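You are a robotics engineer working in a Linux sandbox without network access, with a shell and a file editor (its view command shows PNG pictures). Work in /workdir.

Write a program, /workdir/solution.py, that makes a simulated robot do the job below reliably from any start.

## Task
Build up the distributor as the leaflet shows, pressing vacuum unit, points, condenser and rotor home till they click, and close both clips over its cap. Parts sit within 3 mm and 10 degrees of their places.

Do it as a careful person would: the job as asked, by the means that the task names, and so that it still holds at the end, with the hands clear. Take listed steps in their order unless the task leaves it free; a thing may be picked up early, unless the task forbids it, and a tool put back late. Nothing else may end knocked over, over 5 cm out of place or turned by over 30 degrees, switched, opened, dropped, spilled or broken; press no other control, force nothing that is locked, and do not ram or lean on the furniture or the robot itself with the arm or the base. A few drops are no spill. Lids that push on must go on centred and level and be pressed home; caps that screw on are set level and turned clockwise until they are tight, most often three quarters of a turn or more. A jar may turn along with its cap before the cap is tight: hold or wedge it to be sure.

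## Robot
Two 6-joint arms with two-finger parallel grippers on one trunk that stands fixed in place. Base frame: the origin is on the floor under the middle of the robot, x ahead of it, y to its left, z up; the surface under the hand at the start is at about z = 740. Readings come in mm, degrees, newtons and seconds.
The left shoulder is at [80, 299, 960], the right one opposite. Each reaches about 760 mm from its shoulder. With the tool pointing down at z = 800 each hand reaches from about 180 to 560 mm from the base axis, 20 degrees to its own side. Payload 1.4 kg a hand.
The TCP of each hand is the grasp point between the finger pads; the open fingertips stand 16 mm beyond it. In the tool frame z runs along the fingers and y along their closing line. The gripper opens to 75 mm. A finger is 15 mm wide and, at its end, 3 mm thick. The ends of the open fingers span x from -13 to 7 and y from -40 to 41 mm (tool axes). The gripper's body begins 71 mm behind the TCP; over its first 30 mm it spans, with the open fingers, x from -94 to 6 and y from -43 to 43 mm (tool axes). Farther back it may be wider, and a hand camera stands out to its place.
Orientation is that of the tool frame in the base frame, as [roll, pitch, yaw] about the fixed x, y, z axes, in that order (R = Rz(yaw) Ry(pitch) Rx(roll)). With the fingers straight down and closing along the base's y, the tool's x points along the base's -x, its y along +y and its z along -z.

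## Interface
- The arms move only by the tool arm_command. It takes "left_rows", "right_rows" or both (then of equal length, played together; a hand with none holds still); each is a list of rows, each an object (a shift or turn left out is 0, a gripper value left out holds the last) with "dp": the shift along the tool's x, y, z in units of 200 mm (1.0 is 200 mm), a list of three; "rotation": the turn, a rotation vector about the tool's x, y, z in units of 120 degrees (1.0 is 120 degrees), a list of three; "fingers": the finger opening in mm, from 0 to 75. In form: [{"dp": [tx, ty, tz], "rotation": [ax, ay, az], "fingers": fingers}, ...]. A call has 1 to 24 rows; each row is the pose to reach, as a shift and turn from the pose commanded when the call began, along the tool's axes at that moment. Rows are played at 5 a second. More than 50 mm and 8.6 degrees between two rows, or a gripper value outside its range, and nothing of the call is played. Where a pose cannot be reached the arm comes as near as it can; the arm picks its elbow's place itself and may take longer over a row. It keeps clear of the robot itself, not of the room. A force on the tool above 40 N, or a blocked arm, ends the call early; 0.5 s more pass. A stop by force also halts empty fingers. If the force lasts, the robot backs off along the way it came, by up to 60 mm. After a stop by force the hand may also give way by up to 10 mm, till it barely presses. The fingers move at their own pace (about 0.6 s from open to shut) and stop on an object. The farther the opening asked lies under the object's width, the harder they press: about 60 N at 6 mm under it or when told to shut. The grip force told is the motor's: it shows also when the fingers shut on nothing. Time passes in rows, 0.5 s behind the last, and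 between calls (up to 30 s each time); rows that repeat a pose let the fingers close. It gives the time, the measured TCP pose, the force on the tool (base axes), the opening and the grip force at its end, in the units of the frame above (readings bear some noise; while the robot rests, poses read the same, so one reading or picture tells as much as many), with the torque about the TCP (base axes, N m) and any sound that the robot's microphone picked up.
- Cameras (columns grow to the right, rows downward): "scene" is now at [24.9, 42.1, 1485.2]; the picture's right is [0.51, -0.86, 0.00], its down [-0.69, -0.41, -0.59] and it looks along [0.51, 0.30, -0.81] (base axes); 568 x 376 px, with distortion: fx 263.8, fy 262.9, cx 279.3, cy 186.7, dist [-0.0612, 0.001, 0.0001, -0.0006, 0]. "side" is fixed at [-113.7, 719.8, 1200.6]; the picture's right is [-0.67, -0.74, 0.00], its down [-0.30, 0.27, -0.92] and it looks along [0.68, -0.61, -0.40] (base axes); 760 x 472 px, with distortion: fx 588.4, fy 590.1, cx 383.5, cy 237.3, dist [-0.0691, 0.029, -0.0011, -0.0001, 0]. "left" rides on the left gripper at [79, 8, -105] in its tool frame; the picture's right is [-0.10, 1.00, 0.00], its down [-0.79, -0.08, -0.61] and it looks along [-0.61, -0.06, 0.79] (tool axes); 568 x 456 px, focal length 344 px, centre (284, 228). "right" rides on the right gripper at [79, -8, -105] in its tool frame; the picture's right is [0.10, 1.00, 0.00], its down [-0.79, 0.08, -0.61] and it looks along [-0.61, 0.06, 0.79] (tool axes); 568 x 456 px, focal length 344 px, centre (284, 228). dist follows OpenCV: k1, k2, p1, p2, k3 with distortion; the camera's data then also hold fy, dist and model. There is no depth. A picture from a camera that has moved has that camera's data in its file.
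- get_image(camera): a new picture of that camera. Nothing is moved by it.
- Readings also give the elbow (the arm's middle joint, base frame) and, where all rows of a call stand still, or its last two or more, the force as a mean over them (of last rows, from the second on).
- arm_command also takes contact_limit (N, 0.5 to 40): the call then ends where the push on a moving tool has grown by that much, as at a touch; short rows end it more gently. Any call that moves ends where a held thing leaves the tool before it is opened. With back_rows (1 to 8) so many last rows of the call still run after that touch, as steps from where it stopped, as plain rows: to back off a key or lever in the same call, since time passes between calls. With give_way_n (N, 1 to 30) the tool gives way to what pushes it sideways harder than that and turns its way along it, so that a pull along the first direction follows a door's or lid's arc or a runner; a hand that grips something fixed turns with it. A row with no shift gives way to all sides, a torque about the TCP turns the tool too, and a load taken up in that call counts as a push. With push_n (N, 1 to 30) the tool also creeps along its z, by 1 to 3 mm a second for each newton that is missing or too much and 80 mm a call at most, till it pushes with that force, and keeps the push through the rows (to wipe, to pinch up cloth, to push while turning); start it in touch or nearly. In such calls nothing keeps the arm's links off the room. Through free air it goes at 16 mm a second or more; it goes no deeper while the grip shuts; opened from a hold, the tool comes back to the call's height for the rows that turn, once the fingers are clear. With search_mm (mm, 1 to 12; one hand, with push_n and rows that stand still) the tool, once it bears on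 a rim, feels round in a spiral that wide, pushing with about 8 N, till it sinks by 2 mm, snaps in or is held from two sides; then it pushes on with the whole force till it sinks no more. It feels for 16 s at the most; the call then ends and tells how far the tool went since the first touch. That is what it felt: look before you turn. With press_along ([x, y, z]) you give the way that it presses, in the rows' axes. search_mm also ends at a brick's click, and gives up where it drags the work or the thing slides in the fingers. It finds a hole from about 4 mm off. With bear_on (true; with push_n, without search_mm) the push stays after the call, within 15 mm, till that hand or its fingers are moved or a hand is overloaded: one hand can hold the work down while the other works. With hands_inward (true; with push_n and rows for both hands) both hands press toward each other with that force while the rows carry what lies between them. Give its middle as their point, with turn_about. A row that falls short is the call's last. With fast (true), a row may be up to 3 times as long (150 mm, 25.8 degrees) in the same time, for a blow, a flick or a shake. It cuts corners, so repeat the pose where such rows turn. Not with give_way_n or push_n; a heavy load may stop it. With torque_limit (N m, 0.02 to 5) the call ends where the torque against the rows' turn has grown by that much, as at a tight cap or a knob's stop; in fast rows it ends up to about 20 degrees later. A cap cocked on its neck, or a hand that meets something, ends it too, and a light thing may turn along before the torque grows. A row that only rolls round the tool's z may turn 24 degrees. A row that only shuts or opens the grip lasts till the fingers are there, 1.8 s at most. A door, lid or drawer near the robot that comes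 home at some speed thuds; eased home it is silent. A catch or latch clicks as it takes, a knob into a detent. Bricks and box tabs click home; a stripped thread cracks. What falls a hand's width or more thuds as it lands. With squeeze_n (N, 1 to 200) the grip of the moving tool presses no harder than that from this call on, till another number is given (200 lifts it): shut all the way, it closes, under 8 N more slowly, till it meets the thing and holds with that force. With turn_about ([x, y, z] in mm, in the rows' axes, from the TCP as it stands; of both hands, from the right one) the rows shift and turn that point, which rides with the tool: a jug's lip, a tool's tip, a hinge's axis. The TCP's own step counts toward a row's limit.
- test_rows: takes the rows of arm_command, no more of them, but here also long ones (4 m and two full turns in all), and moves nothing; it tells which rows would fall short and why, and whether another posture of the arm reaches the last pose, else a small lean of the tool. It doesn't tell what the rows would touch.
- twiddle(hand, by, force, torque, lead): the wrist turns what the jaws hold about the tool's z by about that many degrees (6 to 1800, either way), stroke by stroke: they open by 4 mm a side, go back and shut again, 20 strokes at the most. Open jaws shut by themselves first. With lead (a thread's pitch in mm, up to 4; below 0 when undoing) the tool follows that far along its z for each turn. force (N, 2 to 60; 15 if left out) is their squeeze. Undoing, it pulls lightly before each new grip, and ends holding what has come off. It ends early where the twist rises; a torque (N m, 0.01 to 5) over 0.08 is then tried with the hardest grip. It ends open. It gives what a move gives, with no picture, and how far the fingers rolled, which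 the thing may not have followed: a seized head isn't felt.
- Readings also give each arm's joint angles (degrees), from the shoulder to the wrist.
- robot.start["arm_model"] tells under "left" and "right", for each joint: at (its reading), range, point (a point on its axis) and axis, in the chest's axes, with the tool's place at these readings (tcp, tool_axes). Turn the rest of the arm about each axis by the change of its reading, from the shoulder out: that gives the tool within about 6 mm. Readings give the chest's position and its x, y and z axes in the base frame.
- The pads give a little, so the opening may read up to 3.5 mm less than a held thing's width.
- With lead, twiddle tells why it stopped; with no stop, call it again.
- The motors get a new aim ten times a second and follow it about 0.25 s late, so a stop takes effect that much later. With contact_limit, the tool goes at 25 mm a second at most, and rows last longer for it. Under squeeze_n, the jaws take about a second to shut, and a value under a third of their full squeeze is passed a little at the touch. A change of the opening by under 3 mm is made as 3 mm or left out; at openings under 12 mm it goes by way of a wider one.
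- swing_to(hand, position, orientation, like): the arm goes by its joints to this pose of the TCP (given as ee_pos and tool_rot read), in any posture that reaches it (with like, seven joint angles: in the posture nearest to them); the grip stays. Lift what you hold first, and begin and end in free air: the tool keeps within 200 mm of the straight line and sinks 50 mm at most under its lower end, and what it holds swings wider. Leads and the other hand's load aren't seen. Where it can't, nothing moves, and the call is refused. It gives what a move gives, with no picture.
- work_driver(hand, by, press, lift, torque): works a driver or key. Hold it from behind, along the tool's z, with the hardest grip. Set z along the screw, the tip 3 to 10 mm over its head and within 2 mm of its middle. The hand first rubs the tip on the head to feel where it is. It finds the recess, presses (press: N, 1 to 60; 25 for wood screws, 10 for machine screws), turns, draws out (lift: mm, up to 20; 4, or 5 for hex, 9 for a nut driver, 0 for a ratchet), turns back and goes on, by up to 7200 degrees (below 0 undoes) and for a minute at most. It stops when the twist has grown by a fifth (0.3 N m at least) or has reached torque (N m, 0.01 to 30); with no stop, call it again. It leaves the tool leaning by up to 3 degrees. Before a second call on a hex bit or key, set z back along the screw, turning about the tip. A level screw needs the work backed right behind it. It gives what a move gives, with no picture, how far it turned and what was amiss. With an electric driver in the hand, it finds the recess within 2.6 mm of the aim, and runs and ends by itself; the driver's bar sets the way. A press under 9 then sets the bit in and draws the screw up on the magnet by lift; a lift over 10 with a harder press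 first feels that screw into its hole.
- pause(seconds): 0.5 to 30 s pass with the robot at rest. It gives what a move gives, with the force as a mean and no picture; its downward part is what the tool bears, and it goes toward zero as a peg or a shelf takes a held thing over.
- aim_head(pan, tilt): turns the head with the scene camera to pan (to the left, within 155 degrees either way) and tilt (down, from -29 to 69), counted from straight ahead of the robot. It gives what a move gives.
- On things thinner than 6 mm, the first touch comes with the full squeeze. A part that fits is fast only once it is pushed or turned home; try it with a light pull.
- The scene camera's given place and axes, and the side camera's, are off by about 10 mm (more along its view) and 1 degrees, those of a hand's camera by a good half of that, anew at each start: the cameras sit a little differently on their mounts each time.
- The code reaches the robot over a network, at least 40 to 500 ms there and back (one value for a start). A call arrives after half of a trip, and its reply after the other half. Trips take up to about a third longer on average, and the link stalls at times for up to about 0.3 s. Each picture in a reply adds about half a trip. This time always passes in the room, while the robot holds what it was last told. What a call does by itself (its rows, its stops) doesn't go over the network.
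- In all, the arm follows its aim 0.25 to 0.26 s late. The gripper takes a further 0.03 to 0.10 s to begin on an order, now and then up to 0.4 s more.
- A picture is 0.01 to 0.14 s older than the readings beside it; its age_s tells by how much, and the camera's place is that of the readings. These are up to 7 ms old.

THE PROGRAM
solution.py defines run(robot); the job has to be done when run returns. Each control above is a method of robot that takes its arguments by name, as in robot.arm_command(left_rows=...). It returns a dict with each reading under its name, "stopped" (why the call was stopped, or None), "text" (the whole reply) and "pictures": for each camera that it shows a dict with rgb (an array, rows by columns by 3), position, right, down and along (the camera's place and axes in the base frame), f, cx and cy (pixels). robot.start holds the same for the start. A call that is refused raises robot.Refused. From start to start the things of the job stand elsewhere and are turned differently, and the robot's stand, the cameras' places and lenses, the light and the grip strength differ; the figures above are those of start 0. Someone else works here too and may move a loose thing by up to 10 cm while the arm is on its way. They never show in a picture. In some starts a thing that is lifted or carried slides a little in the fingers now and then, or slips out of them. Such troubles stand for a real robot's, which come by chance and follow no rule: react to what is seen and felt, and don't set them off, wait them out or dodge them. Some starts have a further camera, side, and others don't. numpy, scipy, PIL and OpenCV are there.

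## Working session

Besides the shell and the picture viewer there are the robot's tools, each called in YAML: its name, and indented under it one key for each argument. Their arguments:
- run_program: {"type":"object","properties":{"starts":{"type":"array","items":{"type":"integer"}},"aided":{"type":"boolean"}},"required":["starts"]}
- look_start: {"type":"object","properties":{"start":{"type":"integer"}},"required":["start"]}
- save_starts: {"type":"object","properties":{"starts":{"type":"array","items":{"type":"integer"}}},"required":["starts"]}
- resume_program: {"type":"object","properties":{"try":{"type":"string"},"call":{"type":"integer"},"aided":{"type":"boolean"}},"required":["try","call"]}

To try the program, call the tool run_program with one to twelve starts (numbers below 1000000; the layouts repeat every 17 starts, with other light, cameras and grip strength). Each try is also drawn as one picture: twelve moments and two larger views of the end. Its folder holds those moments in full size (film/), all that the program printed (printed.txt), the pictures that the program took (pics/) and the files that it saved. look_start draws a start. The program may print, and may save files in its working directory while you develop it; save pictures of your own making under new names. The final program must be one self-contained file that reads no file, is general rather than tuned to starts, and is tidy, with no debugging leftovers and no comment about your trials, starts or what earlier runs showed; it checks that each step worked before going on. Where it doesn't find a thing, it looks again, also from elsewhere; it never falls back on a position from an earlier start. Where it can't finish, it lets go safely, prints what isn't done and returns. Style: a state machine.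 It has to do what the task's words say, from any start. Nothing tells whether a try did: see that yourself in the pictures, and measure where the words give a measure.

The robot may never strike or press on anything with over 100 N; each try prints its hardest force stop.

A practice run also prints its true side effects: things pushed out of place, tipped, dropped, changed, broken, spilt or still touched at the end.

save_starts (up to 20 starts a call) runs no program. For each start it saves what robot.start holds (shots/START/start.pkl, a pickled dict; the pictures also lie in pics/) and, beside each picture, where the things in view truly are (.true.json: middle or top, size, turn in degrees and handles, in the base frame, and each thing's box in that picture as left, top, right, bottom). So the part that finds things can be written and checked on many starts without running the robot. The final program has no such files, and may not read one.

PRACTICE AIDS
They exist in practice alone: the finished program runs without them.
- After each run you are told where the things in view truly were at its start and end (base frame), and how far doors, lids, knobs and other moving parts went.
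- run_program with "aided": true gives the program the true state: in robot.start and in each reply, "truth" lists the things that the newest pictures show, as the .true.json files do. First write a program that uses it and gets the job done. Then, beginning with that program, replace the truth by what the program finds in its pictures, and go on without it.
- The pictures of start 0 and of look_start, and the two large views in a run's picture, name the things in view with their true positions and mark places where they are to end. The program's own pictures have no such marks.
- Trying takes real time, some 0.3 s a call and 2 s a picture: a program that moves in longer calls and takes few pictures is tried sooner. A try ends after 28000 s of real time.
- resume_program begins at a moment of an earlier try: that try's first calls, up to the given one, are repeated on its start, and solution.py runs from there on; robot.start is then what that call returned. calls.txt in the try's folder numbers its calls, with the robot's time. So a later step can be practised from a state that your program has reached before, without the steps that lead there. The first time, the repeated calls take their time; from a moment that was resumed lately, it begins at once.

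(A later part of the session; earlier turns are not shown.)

```bash
cd /workdir; cat src/d_arm.py src/z_dev.py
```

```text
# ----------------------------------------------------------------------------------------------
# The arms: kinematics, and moves that allow for soft joints with friction
# ----------------------------------------------------------------------------------------------

JOINT_LOW = np.array([-148, -88, 22, -88, 2, -118.0])
JOINT_HIGH = np.array([173, 118, 175, 88, 178, 118.0])
STIFFNESS = np.array([80, 80, 80, 10, 10, 10]) * DEG
FRICTION = np.array([0.32, 0.7, 0.32, 0.27, 0.35, 0.3])
BACKLASH = 0.1
FOREARM, FOREARM_ANGLE = math.hypot(245, 60), heading((245, 60))

# An arm's errors: the shift of its foot, its joints' zeros, their sag per metre of lever, and the
# step from the wrist's nominal tool to the fingers.
ERRORS_MEAN = np.array([0] * 9 + [0, 1.5, 0.3, 4.5, 4.5, 0] + [-1.9, 0, -1.8, 0, 0, 0])
ERRORS_SPREAD = np.array([9, 9, 6] + [1.5, 1.5, 1.5, 2.5, 2, 2] + [0.01, 0.8, 0.8, 2.5, 3, 0.01]
                         + [1, 1, 1.5, 0.2, 0.2, 0.2])


class Setback(Exception):
    """A step did not go as planned."""


def link_frames(side, joints):
    """The frames of the six joints and of the tool."""
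    frames = [pose(rz(-side * joints[0]), (60, 300 * side, 960))]
    for link in ((ry(joints[1]), (20, 0, 0)), (ry(joints[2] - 90), (0, 0, 264)), (ry(joints[3] - 90), (245, 0, 60)),
                 (rx(side * (joints[4] - 90)), (0, 0, -74)), (rz(side * joints[5]),), (DOWN, (-44, 0, -166.3))):
        frames.append(frames[-1] @ pose(*link))
    return np.array(frames)


def joint_axes(side, frames):
    return frames[range(6), :3, [2, 1, 1, 1, 0, 2]] * np.array([-side, 1, 1, 1, side, side])[:, None]


def joint_slopes(side, frames, frame):
    """The step that a frame on the hand takes, in its own axes, per degree of each joint."""
    axes = joint_axes(side, frames)
    shifts = np.cross(axes, frame[:3, 3] - frames[:6, :3, 3]) * DEG
    return np.hstack([shifts @ frame[:3, :3], axes @ frame[:3, :3]]).T


def levers(side, joints):
    """The lever of the hand's weight about each joint, in metres."""
    frames = link_frames(side, joints)
    reach, axes = carry(frames[6], (-34, 0, -100)) - frames[:6, :3, 3], joint_axes(side, frames)
    return (reach[:, 0] * axes[:, 1] - reach[:, 1] * axes[:, 0]) / 1000


def nominal_joints(side, tool):
    """The joint angles for a tool pose, or None where it is out of reach."""
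    wrist = carry(tool, (-44, 0, -166.3)) - (60, 300 * side, 960)
    turn = rz(-heading(wrist)) @ tool[:3, :3] @ DOWN
    pitch, roll = heading((turn[2, 2], turn[0, 2])), -math.asin(min(max(turn[1, 2], -1), 1)) / DEG
    out, up = math.hypot(*wrist[:2]) - 20 + 74 * sin(pitch), wrist[2] + 74 * cos(pitch)
    straight = (out ** 2 + up ** 2 - 264 ** 2 - FOREARM ** 2) / (2 * 264 * FOREARM)
    if abs(straight) > 1:
        return None
    bend = math.acos(straight) / DEG
    shoulder = heading((up, out)) - heading((264 + FOREARM * straight, FOREARM * sin(bend)))
    elbow = bend + FOREARM_ANGLE
    return np.array([-side * heading(wrist), shoulder, elbow, wrap(pitch - shoulder - elbow + 180),
                     90 + side * roll, side * heading((turn[1, 1], turn[1, 0]))])


def joint_room(joints):
    """How many degrees the joint nearest to its limit has left."""
    return -1.0 if joints is None else float(np.minimum(joints - JOINT_LOW, JOINT_HIGH - joints).min())


def nominal_mount(side):
    along = unit([-0.6092, -0.0597 * side, 0.7907])
    down = unit(np.cross(along, [-0.0975 * side, 0.9952, 0]))
    return pose(np.array([np.cross(down, along), down, along]).T, (79.3, 7.7 * side, -104.8))


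class Link:
    """The line to the robot: keeps the newest readings and counts the clicks heard."""

    def __init__(self, robot):
        self.robot, self.readings, self.clicks = robot, robot.start, 0

    def call(self, control, **arguments):
        try:
            self.readings = getattr(self.robot, control)(**arguments)
        except self.robot.Refused as refusal:
            raise Setback(f"{control} was refused: {refusal}") from None
        self.clicks += any(sound in str(self.readings.get("heard")) for sound in ("snap", "click"))
        return self.readings

    def picture(self, camera):
        return Picture(self.robot.get_image(camera=camera)["pictures"][camera])


class Arm:
    """One arm. Joint angles are those that it reads; poses are the true ones, as far as known."""

    def __init__(self, link, name):
        self.link, self.name, self.side = link, name, 1 if name == "left" else -1
        self.foot = np.array([60, 300 * self.side, TABLE])
        self.errors = ERRORS_MEAN.copy()
        self.mount = nominal_mount(self.side)
        self.lead, self.drift, self.slack = np.array([FRICTION, -FRICTION]), np.zeros(6), np.zeros(6)
        self.aim, self.aim_known = self.joints, False
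        self.load, self.tweak = None, np.eye(4)

    def reading(self, key):
        return self.link.readings[f"{self.name}_{key}"]

    @property
    def joints(self):
        turn = Rotation.from_euler("xyz", self.reading("tool_rot"), degrees=True).as_matrix()
        joints = np.delete(self.reading("joint angles"), 2)
        frames = link_frames(self.side, joints)
        slopes = joint_slopes(self.side, frames, frames[6])
        miss = step_between(frames[6], pose(turn, self.reading("ee_pos")))
        trust = slopes.T * [0.2, 0.2, 0.2, 1, 1, 1]
        return joints + np.linalg.solve(trust @ slopes + np.eye(6), trust @ miss) + self.slack

    @property
    def opening(self):
        return self.reading("opening")

    @property
    def force(self):
        return np.array(self.link.readings.get(f"{self.name}_mean force", self.reading("wrist_force")))

    @property
    def tool(self):
        return self.tool_at(self.joints) @ self.tweak

    def true_frames(self, joints):
        frames = link_frames(self.side, joints + self.errors[3:9] + self.errors[9:15] * levers(self.side, joints))
        frames[:, :3, 3] += self.errors[:3]
        frames[6] = frames[6] @ step_pose(self.errors[15:])
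        return frames

    def tool_at(self, joints):
        return self.true_frames(joints)[6]

    def camera_slopes(self, joints):
        """The camera's pose, and the step that it takes for each of the arm's errors."""
        frames = self.true_frames(joints)
        camera = frames[6] @ self.mount
        slopes = joint_slopes(self.side, frames, camera)
        return camera, np.hstack([np.vstack([camera[:3, :3].T, np.zeros((3, 3))]), slopes,
                                  slopes * levers(self.side, joints), adjoint(inv(self.mount))])

    def joints_for(self, tool):
        """The joint angles that truly put the tool there, or None."""
        bare = shift(*-self.errors[:3]) @ tool @ inv(step_pose(self.errors[15:]))
        joints = nominal_joints(self.side, bare)
        if joints is None:
            return None
        joints -= self.errors[3:9]
        return joints - self.errors[9:15] * levers(self.side, joints)

    def reach(self, tool):
        joints = self.joints_for(tool @ inv(self.tweak))
        if joint_room(joints) < 0:
            raise Setback(f"the {self.name} arm cannot reach a pose")
        return joints

    def strain(self, force, point):
        """How far the joints must be aimed beyond their places to press with a force at a point."""
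        slopes = joint_slopes(self.side, self.true_frames(self.joints), pose(at=point))
        return slopes[:3].T @ force / (1000 * DEG * STIFFNESS)

    def burden(self):
        """The strain that carries the load."""
        if self.load is None:
            return np.zeros(6)
        return self.strain(self.load.kind.weight * UP, carry(self.tool, self.load.middle))

    def play(self, aims, fingers=None, **options):
        """Aims the joints at these angles in turn, five a second."""
        steps, last, self.drift = [], self.aim, np.zeros(6)
        for aim in aims:
            aim = np.clip(aim, JOINT_LOW - [0, 0, 4, 0, 0, 0], JOINT_HIGH)
            way = step_between(link_frames(self.side, last)[6], link_frames(self.side, aim)[6])
            count = math.ceil(max(norm(way[:3]) / 44, norm(way[3:]) / 8, 0.5))
            steps += list(np.linspace(last, aim, count + 1)[1:])
            last = aim
        self.take_up_slack(steps)
        for first in range(0, len(steps), 24):
            start = link_frames(self.side, self.aim)[6]
            ways = [step_between(start, link_frames(self.side, aim)[6]) for aim in steps[first:first + 24]]
            rows = [{"dp": (way[:3] / 200).tolist(), "rotation": (way[3:] / 120).tolist()} for way in ways]
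            if fingers is not None:
                rows[0]["fingers"] = float(fingers)
            reply = self.link.call("arm_command", **{f"{self.name}_rows": rows}, **options)
            self.aim = steps[first + len(rows) - 1]
            if reply["stopped"] or "out of reach" in reply["text"]:
                self.aim, self.aim_known = self.joints, False
                raise Setback(f"the {self.name} arm was stopped: {reply['stopped'] or 'out of reach'}")

    def take_up_slack(self, aims):
        """Follows the backlash of the first joint, the one that no weight holds to one side."""
        link, drag = self.joints[0], FRICTION[0] - BACKLASH
        motor = link - self.slack[0]
        for aim in aims:
            motor = np.clip(motor, aim[0] - drag, aim[0] + drag)
            link = np.clip(link, motor - BACKLASH, motor + BACKLASH)
        self.slack[0] = link - motor

    def swing(self, joints):
        """Goes to these joint angles through free air, which also makes the aim known."""
        tool = link_frames(self.side, joints)[6]
        angles = Rotation.from_matrix(tool[:3, :3]).as_euler("xyz", degrees=True)
        self.take_up_slack([joints])
        reply = self.link.call("swing_to", hand=self.name, position=tool[:3, 3].tolist(),
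                               orientation=angles.tolist(), like=np.insert(joints, 2, 0).tolist())
        self.aim_known = not reply["stopped"]
        self.aim = joints if self.aim_known else self.joints

    def set_fingers(self, opening, **options):
        self.play([self.aim] * 4, fingers=min(max(opening, 0), 75), **options)

    def line(self, goal, pace):
        """Joint angles along a straight line to a tool pose, at so many millimetres a row."""
        start = self.tool
        way = step_between(start, goal)
        count = math.ceil(max(norm(way[:3]), 3 * norm(way[3:]), 0.01) / pace)
        return [self.reach(blend(start, goal, k / count)) for k in range(1, count + 1)]

    def follow(self, path, load=0, free=True):
        """Goes along joint angles, aiming each joint ahead by as much as friction holds it back."""
        start, strain = self.joints, self.burden() + load
        lag = self.aim - start - self.burden()
        leads = np.where(self.drift == [[1], [-1]], lag, self.lead)
        lead, ways, place, aims = np.clip(lag, leads[1], leads[0]), np.zeros(6), start, []
        for index, joints in enumerate(path):
            ahead = path[min(index + 3, len(path) - 1)] - place
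            ways = np.where(np.abs(ahead) > 0.06, np.sign(ahead), ways)
            lead = np.select([ways > 0, ways < 0], leads, lead)
            if not aims:
                rows = math.ceil(np.abs(start + lead + strain - self.aim).max() / 0.4)
                aims += list(np.linspace(self.aim, start + lead + strain, min(rows, 6) + 1)[1:])
            aims.append(joints + lead + strain)
            place = joints
        self.play(aims)
        if free:
            lag = self.aim - self.joints - strain
            self.drift = ways * (ways * (self.joints - start) > 0.1) * (np.abs(lag) < FRICTION + 1)
            self.lead += 0.2 * (self.drift == [[1], [-1]]) * (lag - self.lead)

    def bear(self, joints, forces, point):
        """Eases the aim over to press with one force after the other, at these joint angles."""
        aims = [self.aim]
        for force in forces:
            strain = self.strain(force, point)
            aim = joints + strain + np.clip(2 * strain, self.lead[1], self.lead[0]) + self.burden()
            aims += list(np.linspace(aims[-1], aim, min(math.ceil(np.abs(aim - aims[-1]).max() / 0.8), 6) + 2)[1:])
        self.play(aims[1:])

    def go(self, corners):
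        """Goes briskly from one set of joint angles to the next, and slows down toward the last."""
        path, self.drift = [self.joints], np.zeros(6)
        for corner in corners:
            way = step_between(self.tool_at(path[-1]), self.tool_at(corner))
            count = math.ceil(max(norm(way[:3]) / 28, norm(way[3:]) / 6.5, np.abs(corner - path[-1]).max() / 6) - 0.02)
            path += list(np.linspace(path[-1], corner, count + 1)[1:])
        if len(path) > 1:
            self.follow(path[1:-1] + [path[-2] + share * (path[-1] - path[-2]) for share in (0.6, 0.85, 1)], free=False)

    def glide(self, goal, pace=1.5, free=True):
        self.follow(self.line(goal, pace), free=free)

    def settle(self, goal, tolerance):
        """Glides to a pose, and again while the readings show the fingertips too far from it."""
        for _ in range(4):
            self.glide(goal)
            if norm(carry(self.tool - goal, (0, 0, 10))) < tolerance:
                break


# ---------------------------------------------------------------- development only
import pickle, sys, os
np.set_printoptions(precision=2, suppress=True, linewidth=200)
LOG = open('log.txt', 'w', buffering=1)
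DEV = dict(calls=0, pics=0, truth={}, t=0.0)
def note(*a): print(f"[{DEV['calls']} t{DEV['t']:.0f} p{DEV['pics']}]", *[np.round(x, 2) if isinstance(x, (float, np.ndarray)) else x for x in a], file=LOG)
class Tap:
    def __init__(s, robot): s.r = robot; s.start = robot.start; s.Refused = robot.Refused; s.f = open('tape.pkl', 'wb'); pickle.dump(('start', {}, dict(robot.start)), s.f)
    def __getattr__(s, name):
        def f(**k):
            r = getattr(s.r, name)(**k); DEV['calls'] += 1; DEV['t'] = r.get('t', DEV['t']); DEV['pics'] += name == 'get_image'
            pickle.dump((name, k, {a: b for a, b in r.items() if a != 'pictures' or name == 'get_image'}), s.f); s.f.flush()
            if 'truth' in r: DEV['truth'] = r['truth']
            if name == 'get_image': DEV['rgb'] = r['pictures'][k['camera']]['rgb']
            if name != 'get_image':
                extra = [l for l in r['text'].split('\n') if not l.startswith(('left', 'right', 't:', 'chest', 'head'))]
                if r['stopped'] or r.get('heard') or 'out of reach' in r['text']: note('TEXT', r['stopped'], r.get('heard'), [l for l in extra if 'reach' in l], [l for l in r['text'].split('\n') if 'out of reach' in l])
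            return r
        return f
_pinit = Picture.__init__
def pinit(s, d): _pinit(s, d); s.raw = d['rgb']; s.no = DEV['pics']; s.call = DEV['calls']
Picture.__init__ = pinit
os.makedirs('fits', exist_ok=True); FITS = open('fits.pkl', 'wb')
def shot(fit, label, size=220):
    pic = fit.picture; u = pic.project(carry(fit.frame, fit.mesh.points)); c = (u.min(0) + u.max(0)) / 2; h = (u.max(0) - u.min(0)).max() / 2 * 1.3 + 8; z = size / (2 * h)
    M = np.array([[-z, 0, size / 2 + z * c[0]], [0, -z, size / 2 + z * c[1]]]); im = cv2.warpAffine(np.ascontiguousarray(pic.raw[:, :, ::-1]), M, (size, size), flags=cv2.INTER_CUBIC)
    for p in fit.outline().pixels[::1 if z > 1.5 else 2]: cv2.circle(im, tuple(np.round((M @ [*p, 1]) * 8).astype(int)), 3, (0, 0, 255), -1, cv2.LINE_AA, 3)
    for k, t in enumerate((f'p{pic.no} {label}', f'{fit.support:.2f} {fit.colour:.2f} {fit.shown:.2f}')):
        cv2.putText(im, t, (2, 12 + 13 * k), 0, .42, (0, 0, 0), 3); cv2.putText(im, t, (2, 12 + 13 * k), 0, .42, (0, 255, 255), 1)
    nm = lambda m: next((k.name for k in KINDS.values() if k.mesh is m), None) or float(m.points[1, 1] * 2 - 4)
    pickle.dump(dict(pic=pic.no, call=pic.call, kind=nm(fit.mesh), frame=fit.frame, others=[(nm(m), f) for m, f in fit.others], label=label, support=fit.support, colour=fit.colour, shown=fit.shown), FITS); FITS.flush()
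    DEV['n'] = DEV.get('n', 0) + 1; cv2.imwrite(f"fits/{DEV['n']:03d}_p{pic.no:03d}_{label.replace(' ', '_')}.png", im)
_record = World.record
def record(s, view, thing, fit):
    before = step_between(inv(view.camera) @ thing.frame, fit.frame); _record(s, view, thing, fit); shot(fit, thing.kind.name[:6])
    note('  saw', view.arm.name[0], thing.kind.name, f'{fit.support:.2f} {fit.colour:.2f} {fit.shown:.2f}', 'at', thing.middle, 'miss', before, 'noise', view.noise, view.arm.slack[0])
World.record = record

def noted(s, view, fit):
    shot(fit, 'held'); L = view.arm.load; F = view.arm.mount @ fit.frame
    note('  held', L.kind.name, f'{fit.support:.2f} {fit.colour:.2f} {fit.shown:.2f}', 'vs prior', step_between(np.eye(4), F @ inv(L.prior)), 'open', view.arm.opening)
Job.noted = noted
def truth_of(kind):
    KN = {WEIGHT: 'advance weight', PLATE: 'breaker plate', POINTS: 'breaker points', CONDENSER: 'condenser', CAP: 'distributor cap', SHAFT: 'distributor shaft', ROTOR: 'rotor', VACUUM: 'vacuum unit', CLIP: 'spring clip'}
    T = DEV['truth']; T = T.get('things', []) if isinstance(T, dict) else T
    return [(t['centre'], t.get('yaw'), t.get('tilt')) for t in T if KN[kind] in t['name']]
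def miss_of(s): a = s.move.arm; return s.base.frame[:3, :3].T @ (a.tool @ a.load.frame - s.goal)[:3, 3]
_sight = Job.sight
def sight(s):
    _sight(s); a = s.move.arm
    note('  SIGHT miss', miss_of(s), 'rot', step_between(s.goal, a.tool @ a.load.frame)[3:].round(1), 'F', a.force, 'truth', truth_of(s.seat.kind))
Job.sight = sight
_push = Job.push
def push(s, out, forces):
    _push(s, out, forces); note('  push', forces[0][0], 'miss', miss_of(s), 'F', s.move.arm.force, 'clicks', s.link.clicks)
Job.push = push
_wiggle = Job.wiggle
def wiggle(s, *a):
    b = miss_of(s); _wiggle(s, *a); note('  wiggle', b.round(1), '->', miss_of(s).round(1), 'F', s.move.arm.force)
Job.wiggle = wiggle
_glide = Arm.glide
def glide(s, goal, *a, **k):
    _glide(s, goal, *a, **k); note('    glide', (s.tool - goal)[:3, 3].round(1), 'lag', (s.aim - s.joints - s.burden()).round(1))
Arm.glide = glide
KINDS = {k.name: k for k in globals().values() if isinstance(k, Kind)}
def freeze(o, memo):
    import copy
    if id(o) in memo: return memo[id(o)]
    if isinstance(o, Kind): return ('@kind', o.name)
    if isinstance(o, (Tap, Picture, Mesh)): return None
    if isinstance(o, np.ndarray): return None if o.dtype == np.uint8 and o.size > 50000 else o
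    if isinstance(o, collections.Counter): return ('@counter', dict(o))
    if isinstance(o, list): r = memo[id(o)] = []; r += [freeze(x, memo) for x in o]; return r
    if isinstance(o, tuple): return tuple(freeze(x, memo) for x in o)
    if isinstance(o, dict): return ('@dict', [(freeze(k, memo), freeze(v, memo)) for k, v in o.items()])
    if globals().get(type(o).__name__) is type(o):
        r = memo[id(o)] = {'@class': type(o).__name__}; r.update({k: freeze(v, memo) for k, v in vars(o).items() if k not in ('readings', 'robot')}); return r
    return o
def thaw(o, memo):
    if id(o) in memo: return memo[id(o)]
    if isinstance(o, list): r = memo[id(o)] = []; r += [thaw(x, memo) for x in o]; return r
    if isinstance(o, tuple):
        if len(o) == 2 and isinstance(o[0], str) and o[0].startswith('@'):
            return KINDS[o[1]] if o[0] == '@kind' else collections.Counter(o[1]) if o[0] == '@counter' else {thaw(k, memo): thaw(v, memo) for k, v in o[1]}
        return tuple(thaw(x, memo) for x in o)
    if isinstance(o, dict):
        r = memo[id(o)] = object.__new__(globals()[o['@class']]); vars(r).update({k: thaw(v, memo) for k, v in o.items() if k != '@class'}); return r
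    return o
os.makedirs('ck', exist_ok=True)
def checkpoint(job, state):
    rd = {k: v for k, v in job.link.readings.items() if k != 'pictures'}
    pickle.dump((freeze(job, {}), state.__name__, {k: DEV[k] for k in ('calls', 'pics')}, rd), open(f"ck/{DEV['calls']}.pkl", 'wb'))
def restore(robot, run, call):
    import glob
    frozen, name, dev, rd = pickle.load(open(glob.glob(f'/workdir/runs/{run}*/ck/{call}.pkl')[0], 'rb')); DEV.update(dev)
    job = thaw(frozen, {}); job.link.robot = robot; job.link.readings = rd
    for k, v in vars(Job(type('R', (), dict(start=rd)))).items(): vars(job).setdefault(k, v)
    for a in job.arms:
        for k, v in vars(Arm(job.link, a.name)).items(): vars(a).setdefault(k, v)
    return job, getattr(job, 'choose' if name == 'approach' else name)
def describe(job, state):
    m = job.move; txt = ''
    if state.__name__ in ('approach', 'line_up', 'set_down') and m:
        tl = lambda F: round(angle_between((F @ m.grasp.tool)[:3, 2], -UP) * -np.sign((F @ m.grasp.tool)[2, 0]))
        txt = f"{job.part.kind.name} {m.arm.name} tilt {tl(job.part.frame)}/{tl(m.goal)} w{m.grasp.width} cost {m.cost:.1f} final {m.final} from {job.part.middle} to {m.goal[:3, 3]}"
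    note('STATE', state.__name__, txt)

def gallery(job, n=5):
    """extra close views of the assembly"""
    used = []
    def worth(arm, joints):
        cam = arm.tool_at(joints) @ arm.mount; d = unit(cam[:3, 3] - point)
        return min([angle_between(d, u) for u in used] + [50]) / 8
    for k in range(n):
        point = carry(job.housing.frame, (-25 if job.step == 1 else 0, 0, 65 if job.step < 3 else 90))
        v = job.look_at(point, 175 if k % 2 == 0 else 210, None, worth) or job.look_at(point, 240, None, worth)
        if v:
            used.append(unit(v.camera[:3, 3] - point))
            for t in [job.housing] + job.seated: job.world.track(v, t)

_track = World.track
def track(s, view, thing):
    ok = _track(s, view, thing)
    if not ok:
        fit = s.fit(view, thing)
        if fit and fit.slide().shown >= 0.12: fit.settle(); note('  NOT SEEN', thing.kind.name, f'{fit.support:.2f} {fit.colour:.2f} {fit.shown:.2f}'); shot(fit, 'not')
    return ok
World.track = track
```

```bash
cd /workdir; cat src/c_fit.py
```

```text
# ----------------------------------------------------------------------------------------------
# Fitting meshes to pictures
# ----------------------------------------------------------------------------------------------


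# Colours against the bench's wood, as logarithms: red over green, blue over green, brightness.
# Each row has a material, its share of that material, the mean and the spread.
SHADES = [
    (BENCH, 0.66, -0.00, 0.02, -0.04, 0.028, 0.039, 0.121),
    (BENCH, 0.34, 0.04, -0.03, -0.34, 0.028, 0.039, 0.229),
    (ALLOY, 0.78, -0.12, 0.20, 0.01, 0.028, 0.039, 0.269),
    (ALLOY, 0.22, -0.01, 0.04, -0.33, 0.028, 0.046, 0.156),
    (BLUE, 0.58, -0.25, 0.42, -0.51, 0.032, 0.039, 0.285),
    (BLUE, 0.42, -0.25, 0.40, -0.70, 0.163, 0.182, 0.460),
    (STEEL, 0.52, -0.11, 0.21, -0.02, 0.028, 0.039, 0.317),
    (STEEL, 0.29, 0.04, -0.04, -0.45, 0.028, 0.039, 0.194),
    (STEEL, 0.19, -0.03, 0.09, -0.32, 0.028, 0.048, 0.304),
    (STEEL, 0.15, 0.00, 0.08, -1.30, 0.060, 0.080, 0.400),
    (DARK, 0.58, -0.16, 0.26, -0.64, 0.030, 0.039, 0.316),
    (DARK, 0.42, -0.01, 0.06, -1.11, 0.054, 0.088, 0.398),
    (BRASS, 0.43, 0.13, -0.37, -0.55, 0.042, 0.058, 0.160),
    (BRASS, 0.35, 0.04, -0.21, -0.30, 0.043, 0.069, 0.167),
    (BRASS, 0.23, -0.05, -0.05, 0.12, 0.028, 0.077, 0.176),
    (RED, 1.00, 0.54, 0.04, -0.50, 0.190, 0.066, 0.313),
    (ORANGE, 0.60, 0.23, -0.14, -0.23, 0.113, 0.124, 0.198),
    (ORANGE, 0.40, 0.49, -0.32, -0.84, 0.047, 0.068, 0.153),
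    (MAROON, 0.69, 0.26, -0.00, -1.07, 0.055, 0.078, 0.208),
    (MAROON, 0.31, 0.09, 0.13, -0.66, 0.083, 0.063, 0.311),
    (BLACK, 0.53, -0.14, 0.25, -1.37, 0.050, 0.053, 0.549),
    (BLACK, 0.47, 0.02, 0.03, -0.86, 0.044, 0.080, 0.481),
    (BEECH, 0.67, 0.08, -0.15, -0.41, 0.040, 0.082, 0.199),
    (BEECH, 0.33, 0.07, -0.16, -0.09, 0.043, 0.085, 0.183),
    (PAPER, 1.00, -0.15, 0.30, 0.24, 0.030, 0.039, 0.121),
]
SHADE_LOW, SHADE_STEP, SHADE_COUNT = np.array([-0.8, -0.9, -2.8]), np.array([0.03, 0.035, 0.1]), (64, 64, 36)


def evidence_table():
    """For each colour and material: from -1 where the colour speaks against it to 1 where for it."""
    colours = SHADE_LOW + SHADE_STEP * np.indices(SHADE_COUNT).reshape(3, -1).T
    density = np.full((len(colours), PAPER + 1), 0.01)
    for material, share, *numbers in SHADES:
        mean, spread = np.reshape(numbers, (2, 3))
        density[:, material] += share / spread.prod() / (1 + np.sum(((colours - mean) / spread) ** 2, axis=1) / 8) ** 5.5
    odds = density / np.maximum(density[:, :1], density.max(axis=1, keepdims=True) / 12)
    odds[:, BENCH] = density[:, BENCH] / density[:, 1:].max(axis=1)
    return np.clip(np.log(odds) / 2, -1, 1).astype(np.float32)


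EVIDENCE = evidence_table()


class Picture:
    """A hand camera's picture with its gradients and colours."""

    def __init__(self, data):
        rgb = np.asarray(data["rgb"], np.uint8)
        self.focal, self.centre = float(data["f"]), np.array([data["cx"], data["cy"]], float) - 0.5
        self.size = np.array(rgb.shape[1::-1])
        axes = np.array([data["right"], data["down"], data["along"]]).T
        self.frame = pose(Rotation.from_matrix(axes).as_matrix(), data["position"])
        self.rgb = cv2.GaussianBlur(rgb.astype(np.float32), (0, 0), 0.6)
        self.dx = cv2.Scharr(self.rgb, cv2.CV_32F, 1, 0, scale=1 / 32)
        self.dy = cv2.Scharr(self.rgb, cv2.CV_32F, 0, 1, scale=1 / 32)
        self.shades = np.clip(np.rint((self.colours() - SHADE_LOW) / SHADE_STEP), 0, np.array(SHADE_COUNT) - 1)
        self.shades = np.ravel_multi_index(self.shades.astype(int).transpose(2, 0, 1), SHADE_COUNT)

    def colours(self):
        some = self.rgb[::4, ::4].reshape(-1, 3) + 1
        red, blue = some[:, 0] / some[:, 1], some[:, 2] / some[:, 1]
        wood = some[(red > 1.05) & (red < 1.45) & (blue > 0.5) & (blue < 0.88) & (some[:, 1] > 60)]
        usual = np.array([180, 150, 105])
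        logs = np.log(self.rgb * (usual / np.median(np.vstack([wood, usual]), axis=0)) + 8) - np.log(usual + 8)
        return logs @ np.array([[1, 0, 1 / 3], [-1, -1, 1 / 3], [0, 1, 1 / 3]])

    def evidence(self, pixels, materials):
        """How much the colours at the pixels speak for the materials."""
        x, y = np.moveaxis(np.clip(np.rint(pixels), 0, self.size - 1).astype(int), -1, 0)
        return EVIDENCE[self.shades[y, x], materials]

    def project(self, points):
        """Pixels of points in the camera's axes."""
        return points[..., :2] / np.maximum(points[..., 2:], 1.0) * self.focal + self.centre

    def rays(self, pixels):
        flat = (np.asarray(pixels, float) - self.centre) / self.focal
        return np.concatenate([flat, np.ones_like(flat[..., :1])], axis=-1)

    def holds(self, pixels, border=3):
        return np.all((pixels >= border) & (pixels <= self.size - 1 - border), axis=-1)

    def edge_strength(self, pixels, normals):
        """How clearly an edge runs through the pixels (n x m x 2) across the normals (n x 2)."""
        dx, dy = sample(self.dx, pixels), sample(self.dy, pixels)
        nx, ny = normals[:, 0, None, None], normals[:, 1, None, None]
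        across = np.sqrt(np.mean((dx * nx + dy * ny) ** 2, axis=2))
        along = np.sqrt(np.mean((dx * ny - dy * nx) ** 2, axis=2))
        level = sample(self.rgb, pixels).mean(axis=2)
        return np.maximum(across - along, 0) / (0.035 * level + 2.5)


def sample(image, pixels):
    pixels = np.asarray(pixels, np.float32)
    return cv2.remap(image, pixels[..., 0], pixels[..., 1], cv2.INTER_LINEAR, borderMode=cv2.BORDER_REPLICATE)


class Scenery:
    """The triangles that face a camera, ready to be hit by its rays."""

    def __init__(self, picture, bodies):
        corners, normals, owner, material = [], [], [], []
        for index, (mesh, frame) in enumerate(bodies):
            triangles = carry(frame, mesh.points)[mesh.faces]
            turned = mesh.normals @ frame[:3, :3].T
            keep = (np.sum(turned * triangles[:, 0], axis=1) < -1e-3) & (triangles[:, :, 2].min(axis=1) > 5)
            corners.append(triangles[keep])
            normals.append(turned[keep])
            material.append(mesh.material[keep])
            owner.append(np.full(keep.sum(), index))
        corners, normals = np.vstack(corners), np.vstack(normals)
        self.picture = picture
        self.normals = np.vstack([normals, np.zeros(3)])
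        self.owner, self.material = np.concatenate(owner + [[-1]]), np.concatenate(material + [[-1]])
        pixels = picture.project(corners)
        self.low, self.high = pixels.min(axis=1), pixels.max(axis=1)
        self.walls = np.cross(np.roll(corners, -1, axis=1), corners)
        self.nearness = normals / np.sum(normals * corners[:, 0], axis=1, keepdims=True)

    def hit(self, pixels):
        """The nearest triangle at each pixel (-1 for none), its depth, and whether the first body is there."""
        face, depth, first = np.full(len(pixels), -1), np.full(len(pixels), 1e5), np.zeros(len(pixels), bool)
        rays = self.picture.rays(pixels)
        tiles = np.floor(pixels / 48).astype(int) @ [1, 1000]
        for tile in np.unique(tiles):
            these = np.nonzero(tiles == tile)[0]
            near = np.nonzero(np.all((self.high >= pixels[these].min(axis=0))
                                     & (self.low <= pixels[these].max(axis=0)), axis=1))[0]
            if len(near):
                ray = rays[these]
                inside = (ray @ self.walls[near, 0].T >= 0) & (ray @ self.walls[near, 1].T >= 0)
                nearness = (ray @ self.nearness[near].T) * (inside & (ray @ self.walls[near, 2].T >= 0))
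                best = nearness.max(axis=1)
                face[these] = np.where(best > 0, near[nearness.argmax(axis=1)], -1)
                depth[these] = 1 / np.maximum(best, 1e-5)
                first[these] = np.any(nearness[:, self.owner[near] == 0] > 0, axis=1)
        return face, depth, first


class Outline:
    """Points on the edges of a mesh that a picture ought to show."""

    def __init__(self, picture, mesh, frame, others=(), spacing=3.0):
        points = carry(frame, mesh.points)
        facing = np.sum(mesh.normals @ frame[:3, :3].T * points[mesh.faces[:, 0]], axis=1) < 0
        fronts = facing[mesh.edge_faces].sum(axis=1)
        edges = mesh.edges[(fronts == 1) | (mesh.sharp & (fronts == 2))]
        edges = edges[points[edges, 2].min(axis=1) > 20]
        span = picture.project(points[edges[:, 1]]) - picture.project(points[edges[:, 0]])
        length = np.linalg.norm(span, axis=1) + 1e-9
        count = np.clip(np.ceil(length / spacing), 1, 200).astype(int)
        which = np.repeat(np.arange(len(edges)), count)
        share = ((np.arange(len(which)) - (np.cumsum(count) - count)[which] + 0.5) / count[which])[:, None]
        local = mesh.points[edges[which, 0]] * (1 - share) + mesh.points[edges[which, 1]] * share
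        seen = carry(frame, local)
        pixels = picture.project(seen)
        normals = (span[:, ::-1] * [1, -1] / length[:, None])[which]
        scenery = Scenery(picture, [(mesh, frame), *others])
        face, depth, _ = scenery.hit(np.vstack([pixels, pixels + 0.4 * normals, pixels - 0.4 * normals]))
        (_, one, two), (middle, first, second) = face.reshape(3, -1), depth.reshape(3, -1)
        differ = ((scenery.material[one] != scenery.material[two]) | (np.abs(first - second) > 4)
                  | (np.sum(scenery.normals[one] * scenery.normals[two], axis=1) < cos(25)))
        own = (scenery.owner[one] == 0) | (scenery.owner[two] == 0)
        keep = differ & own & (middle > seen[:, 2] - 0.3) & picture.holds(pixels)
        self.local, self.pixels, self.normals = local[keep], pixels[keep], normals[keep]
        self.length = (length / count)[which][keep]
        self.sides = np.stack([scenery.material[one], scenery.material[two]], 1)[keep]


def pixel_slopes(picture, frame, local, normals):
    """How far edge points move across their edges for each of the six numbers of a step."""
    seen = carry(frame, local)
    across = np.column_stack([normals, -np.sum(normals * seen[:, :2], axis=1) / seen[:, 2]])
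    across = (across * picture.focal / seen[:, 2:]) @ frame[:3, :3]
    return np.hstack([across, np.cross(local, across) * DEG])


def edge_peaks(picture, outline, reach):
    """The places and clearness of the edges that lie across each outline point."""
    offsets = np.arange(-reach - 0.5, reach + 0.75, 0.5)
    strength = picture.edge_strength(outline.pixels[:, None] + offsets[None, :, None] * outline.normals[:, None],
                                     outline.normals)
    strength = cv2.GaussianBlur(strength, (3, 1), 0)
    before, here, after = strength[:, :-2], strength[:, 1:-1], strength[:, 2:]
    peak = (here > before) & (here >= after)
    places = offsets[1:-1] + 0.25 * (after - before) / np.maximum(2 * here - before - after, 1e-6) * peak
    return places, peak * here ** 2 / (here ** 2 + 0.6)


def match_edges(places, clearness, moved, width):
    """Each point's distance to its likeliest edge and the trust in that edge."""
    odds = clearness * np.exp(-0.5 * ((places - moved[:, None]) / width) ** 2)
    total = odds.sum(axis=1) + 1e-9
    return (odds * places).sum(axis=1) / total - moved, total / (total + 0.35)


class Painting:
    """The materials that a picture ought to show on a mesh, and the bench close round it."""

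    def __init__(self, picture, mesh, frame, others=(), count=500):
        corners = picture.project(carry(frame, mesh.points))
        low, high = corners.min(axis=0), corners.max(axis=0)
        pace = max(math.sqrt(np.prod(high - low) / count), 1.0)
        grid = np.stack(np.meshgrid(*[np.arange(a - 2 * pace, b + 2 * pace, pace)
                                      for a, b in zip(low, high)]), axis=-1)
        pixels = grid.reshape(-1, 2)
        scenery = Scenery(picture, [(mesh, frame), *others])
        face, _, whole = scenery.hit(pixels)
        own, inside = scenery.owner[face] == 0, picture.holds(pixels, 0)
        near = cv2.dilate(own.reshape(grid.shape[:2]).astype(np.uint8), np.ones((5, 5), np.uint8)).ravel() > 0
        keep = inside & (own | (near & (face < 0)))
        self.pixels, self.own = pixels[keep], own[keep]
        self.materials = np.where(own, scenery.material[face], BENCH)[keep]
        self.shown = self.own.sum() / max(whole.sum(), 1)

    def agreement(self, picture, offsets=np.zeros((1, 2))):
        """How well the picture's colours agree, at most 1, with the painting moved by each offset."""
        weights = np.where(self.own, 0.65 / max(self.own.sum(), 1), 0.35 / max((~self.own).sum(), 1))
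        return picture.evidence(self.pixels + offsets[:, None], self.materials) @ weights / max(weights.sum(), 0.1)


class Fit:
    """A mesh laid on a picture, starting from a guess in the camera's axes and its covariance."""

    def __init__(self, picture, mesh, guess, doubt, others=()):
        self.picture, self.mesh, self.guess, self.doubt, self.others = picture, mesh, guess, doubt, others
        self.frame, self.grip, self.support, self.colour, self.shown = guess, np.zeros((6, 6)), 0.0, -1.0, 0.0

    @property
    def score(self):
        return self.support + 0.5 * self.colour

    @property
    def plausible(self):
        return self.support > 0.3 and self.score > 0.44

    @property
    def convincing(self):
        return self.support > 0.36 and self.score > 0.68 and self.shown > 0.7

    def slide(self):
        """Moves the mesh across the picture to where the colours agree best."""
        slopes = pixel_slopes(self.picture, self.frame, np.tile(self.mesh.middle, (2, 1)), np.eye(2))
        spread = slopes @ self.doubt @ slopes.T + 0.1 * np.eye(2)
        reach = np.minimum(3 * np.sqrt(np.diag(spread)), 70)
        painting = Painting(self.picture, self.mesh, self.frame, self.others)
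        best = np.zeros(2)
        for span in (reach, reach / 6):
            offsets = best + np.stack(np.meshgrid(*np.linspace(-span, span, 15).T), axis=-1).reshape(-1, 2)
            agreement = painting.agreement(self.picture, offsets)
            index = np.argmax(agreement - 0.004 * np.sum(offsets @ np.linalg.inv(spread) * offsets, axis=1))
            best, self.colour, self.shown = offsets[index], float(agreement[index]), painting.shown
        self.frame = self.frame @ step_pose(self.doubt @ slopes.T @ np.linalg.solve(spread, best))
        return self

    def turned(self, angle):
        """A new fit that starts from this one, turned about the mesh's z."""
        turn = pose(rz(angle))
        back = adjoint(inv(turn))
        fit = Fit(self.picture, self.mesh, self.guess @ turn, back @ self.doubt @ back.T, self.others)
        fit.frame = self.frame @ turn
        return fit

    def held_back(self):
        """The further step that the edges would have asked for without the guess."""
        pull = np.linalg.solve(self.doubt, step_between(self.guess, self.frame))
        return np.linalg.solve(self.grip + 1e-3 * np.eye(6), pull)

    def outline(self):
        return Outline(self.picture, self.mesh, self.frame, self.others)

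    def settle(self, widths=(2.5, 1.6, 1.1, 0.8)):
        """Draws the mesh's edges onto those of the picture. The grip tells how firmly they hold it."""
        prior = np.linalg.inv(self.doubt)
        for width in widths:
            outline = self.outline()
            if len(outline.pixels) < 8:
                self.support = 0.0
                return self
            places, clearness = edge_peaks(self.picture, outline, max(3, 2.5 * width))
            slopes = pixel_slopes(self.picture, self.frame, outline.local, outline.normals)
            step, so_far = np.zeros(6), step_between(self.guess, self.frame)
            for _ in range(6):
                miss, trust = match_edges(places, clearness, slopes @ step, width)
                weighted = slopes.T * (trust * outline.length / (10 * width ** 2))
                self.grip = weighted @ slopes
                step += np.linalg.solve(self.grip + prior, weighted @ miss - prior @ (step + so_far))
            self.frame = self.frame @ step_pose(step)
            self.support = float(trust @ outline.length / outline.length.sum())
        painting = Painting(self.picture, self.mesh, self.frame, self.others)
        self.colour, self.shown = float(painting.agreement(self.picture)[0]), painting.shown
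        return self


class FingerFit(Fit):
    """The fingers laid on the picture of their own camera, by their dark silhouette."""

    def outline(self):
        outline = Outline(self.picture, self.mesh, self.frame, spacing=4)
        keep = (outline.sides.min(axis=1) < 0) & (outline.local[:, 2] > -46)
        vars(outline).update({name: values[keep] for name, values in vars(outline).items()})
        return outline

    def slide(self):
        outline = self.outline()
        outward = (np.where(outline.sides[:, :1] < 0, 2.5, -2.5) * outline.normals)[:, None]
        shifts = np.array(list(itertools.product(np.arange(-15, 15.1, 1.5), repeat=3)))
        pixels = self.picture.project(carry(self.frame, outline.local[:, None] + shifts))
        light = np.log(self.picture.rgb.mean(axis=2) + 8)
        contrast = np.clip(sample(light, pixels + outward) - sample(light, pixels - outward), -0.3, 0.5)
        self.frame = self.frame @ shift(*shifts[contrast.mean(axis=0).argmax()])
        return self
```

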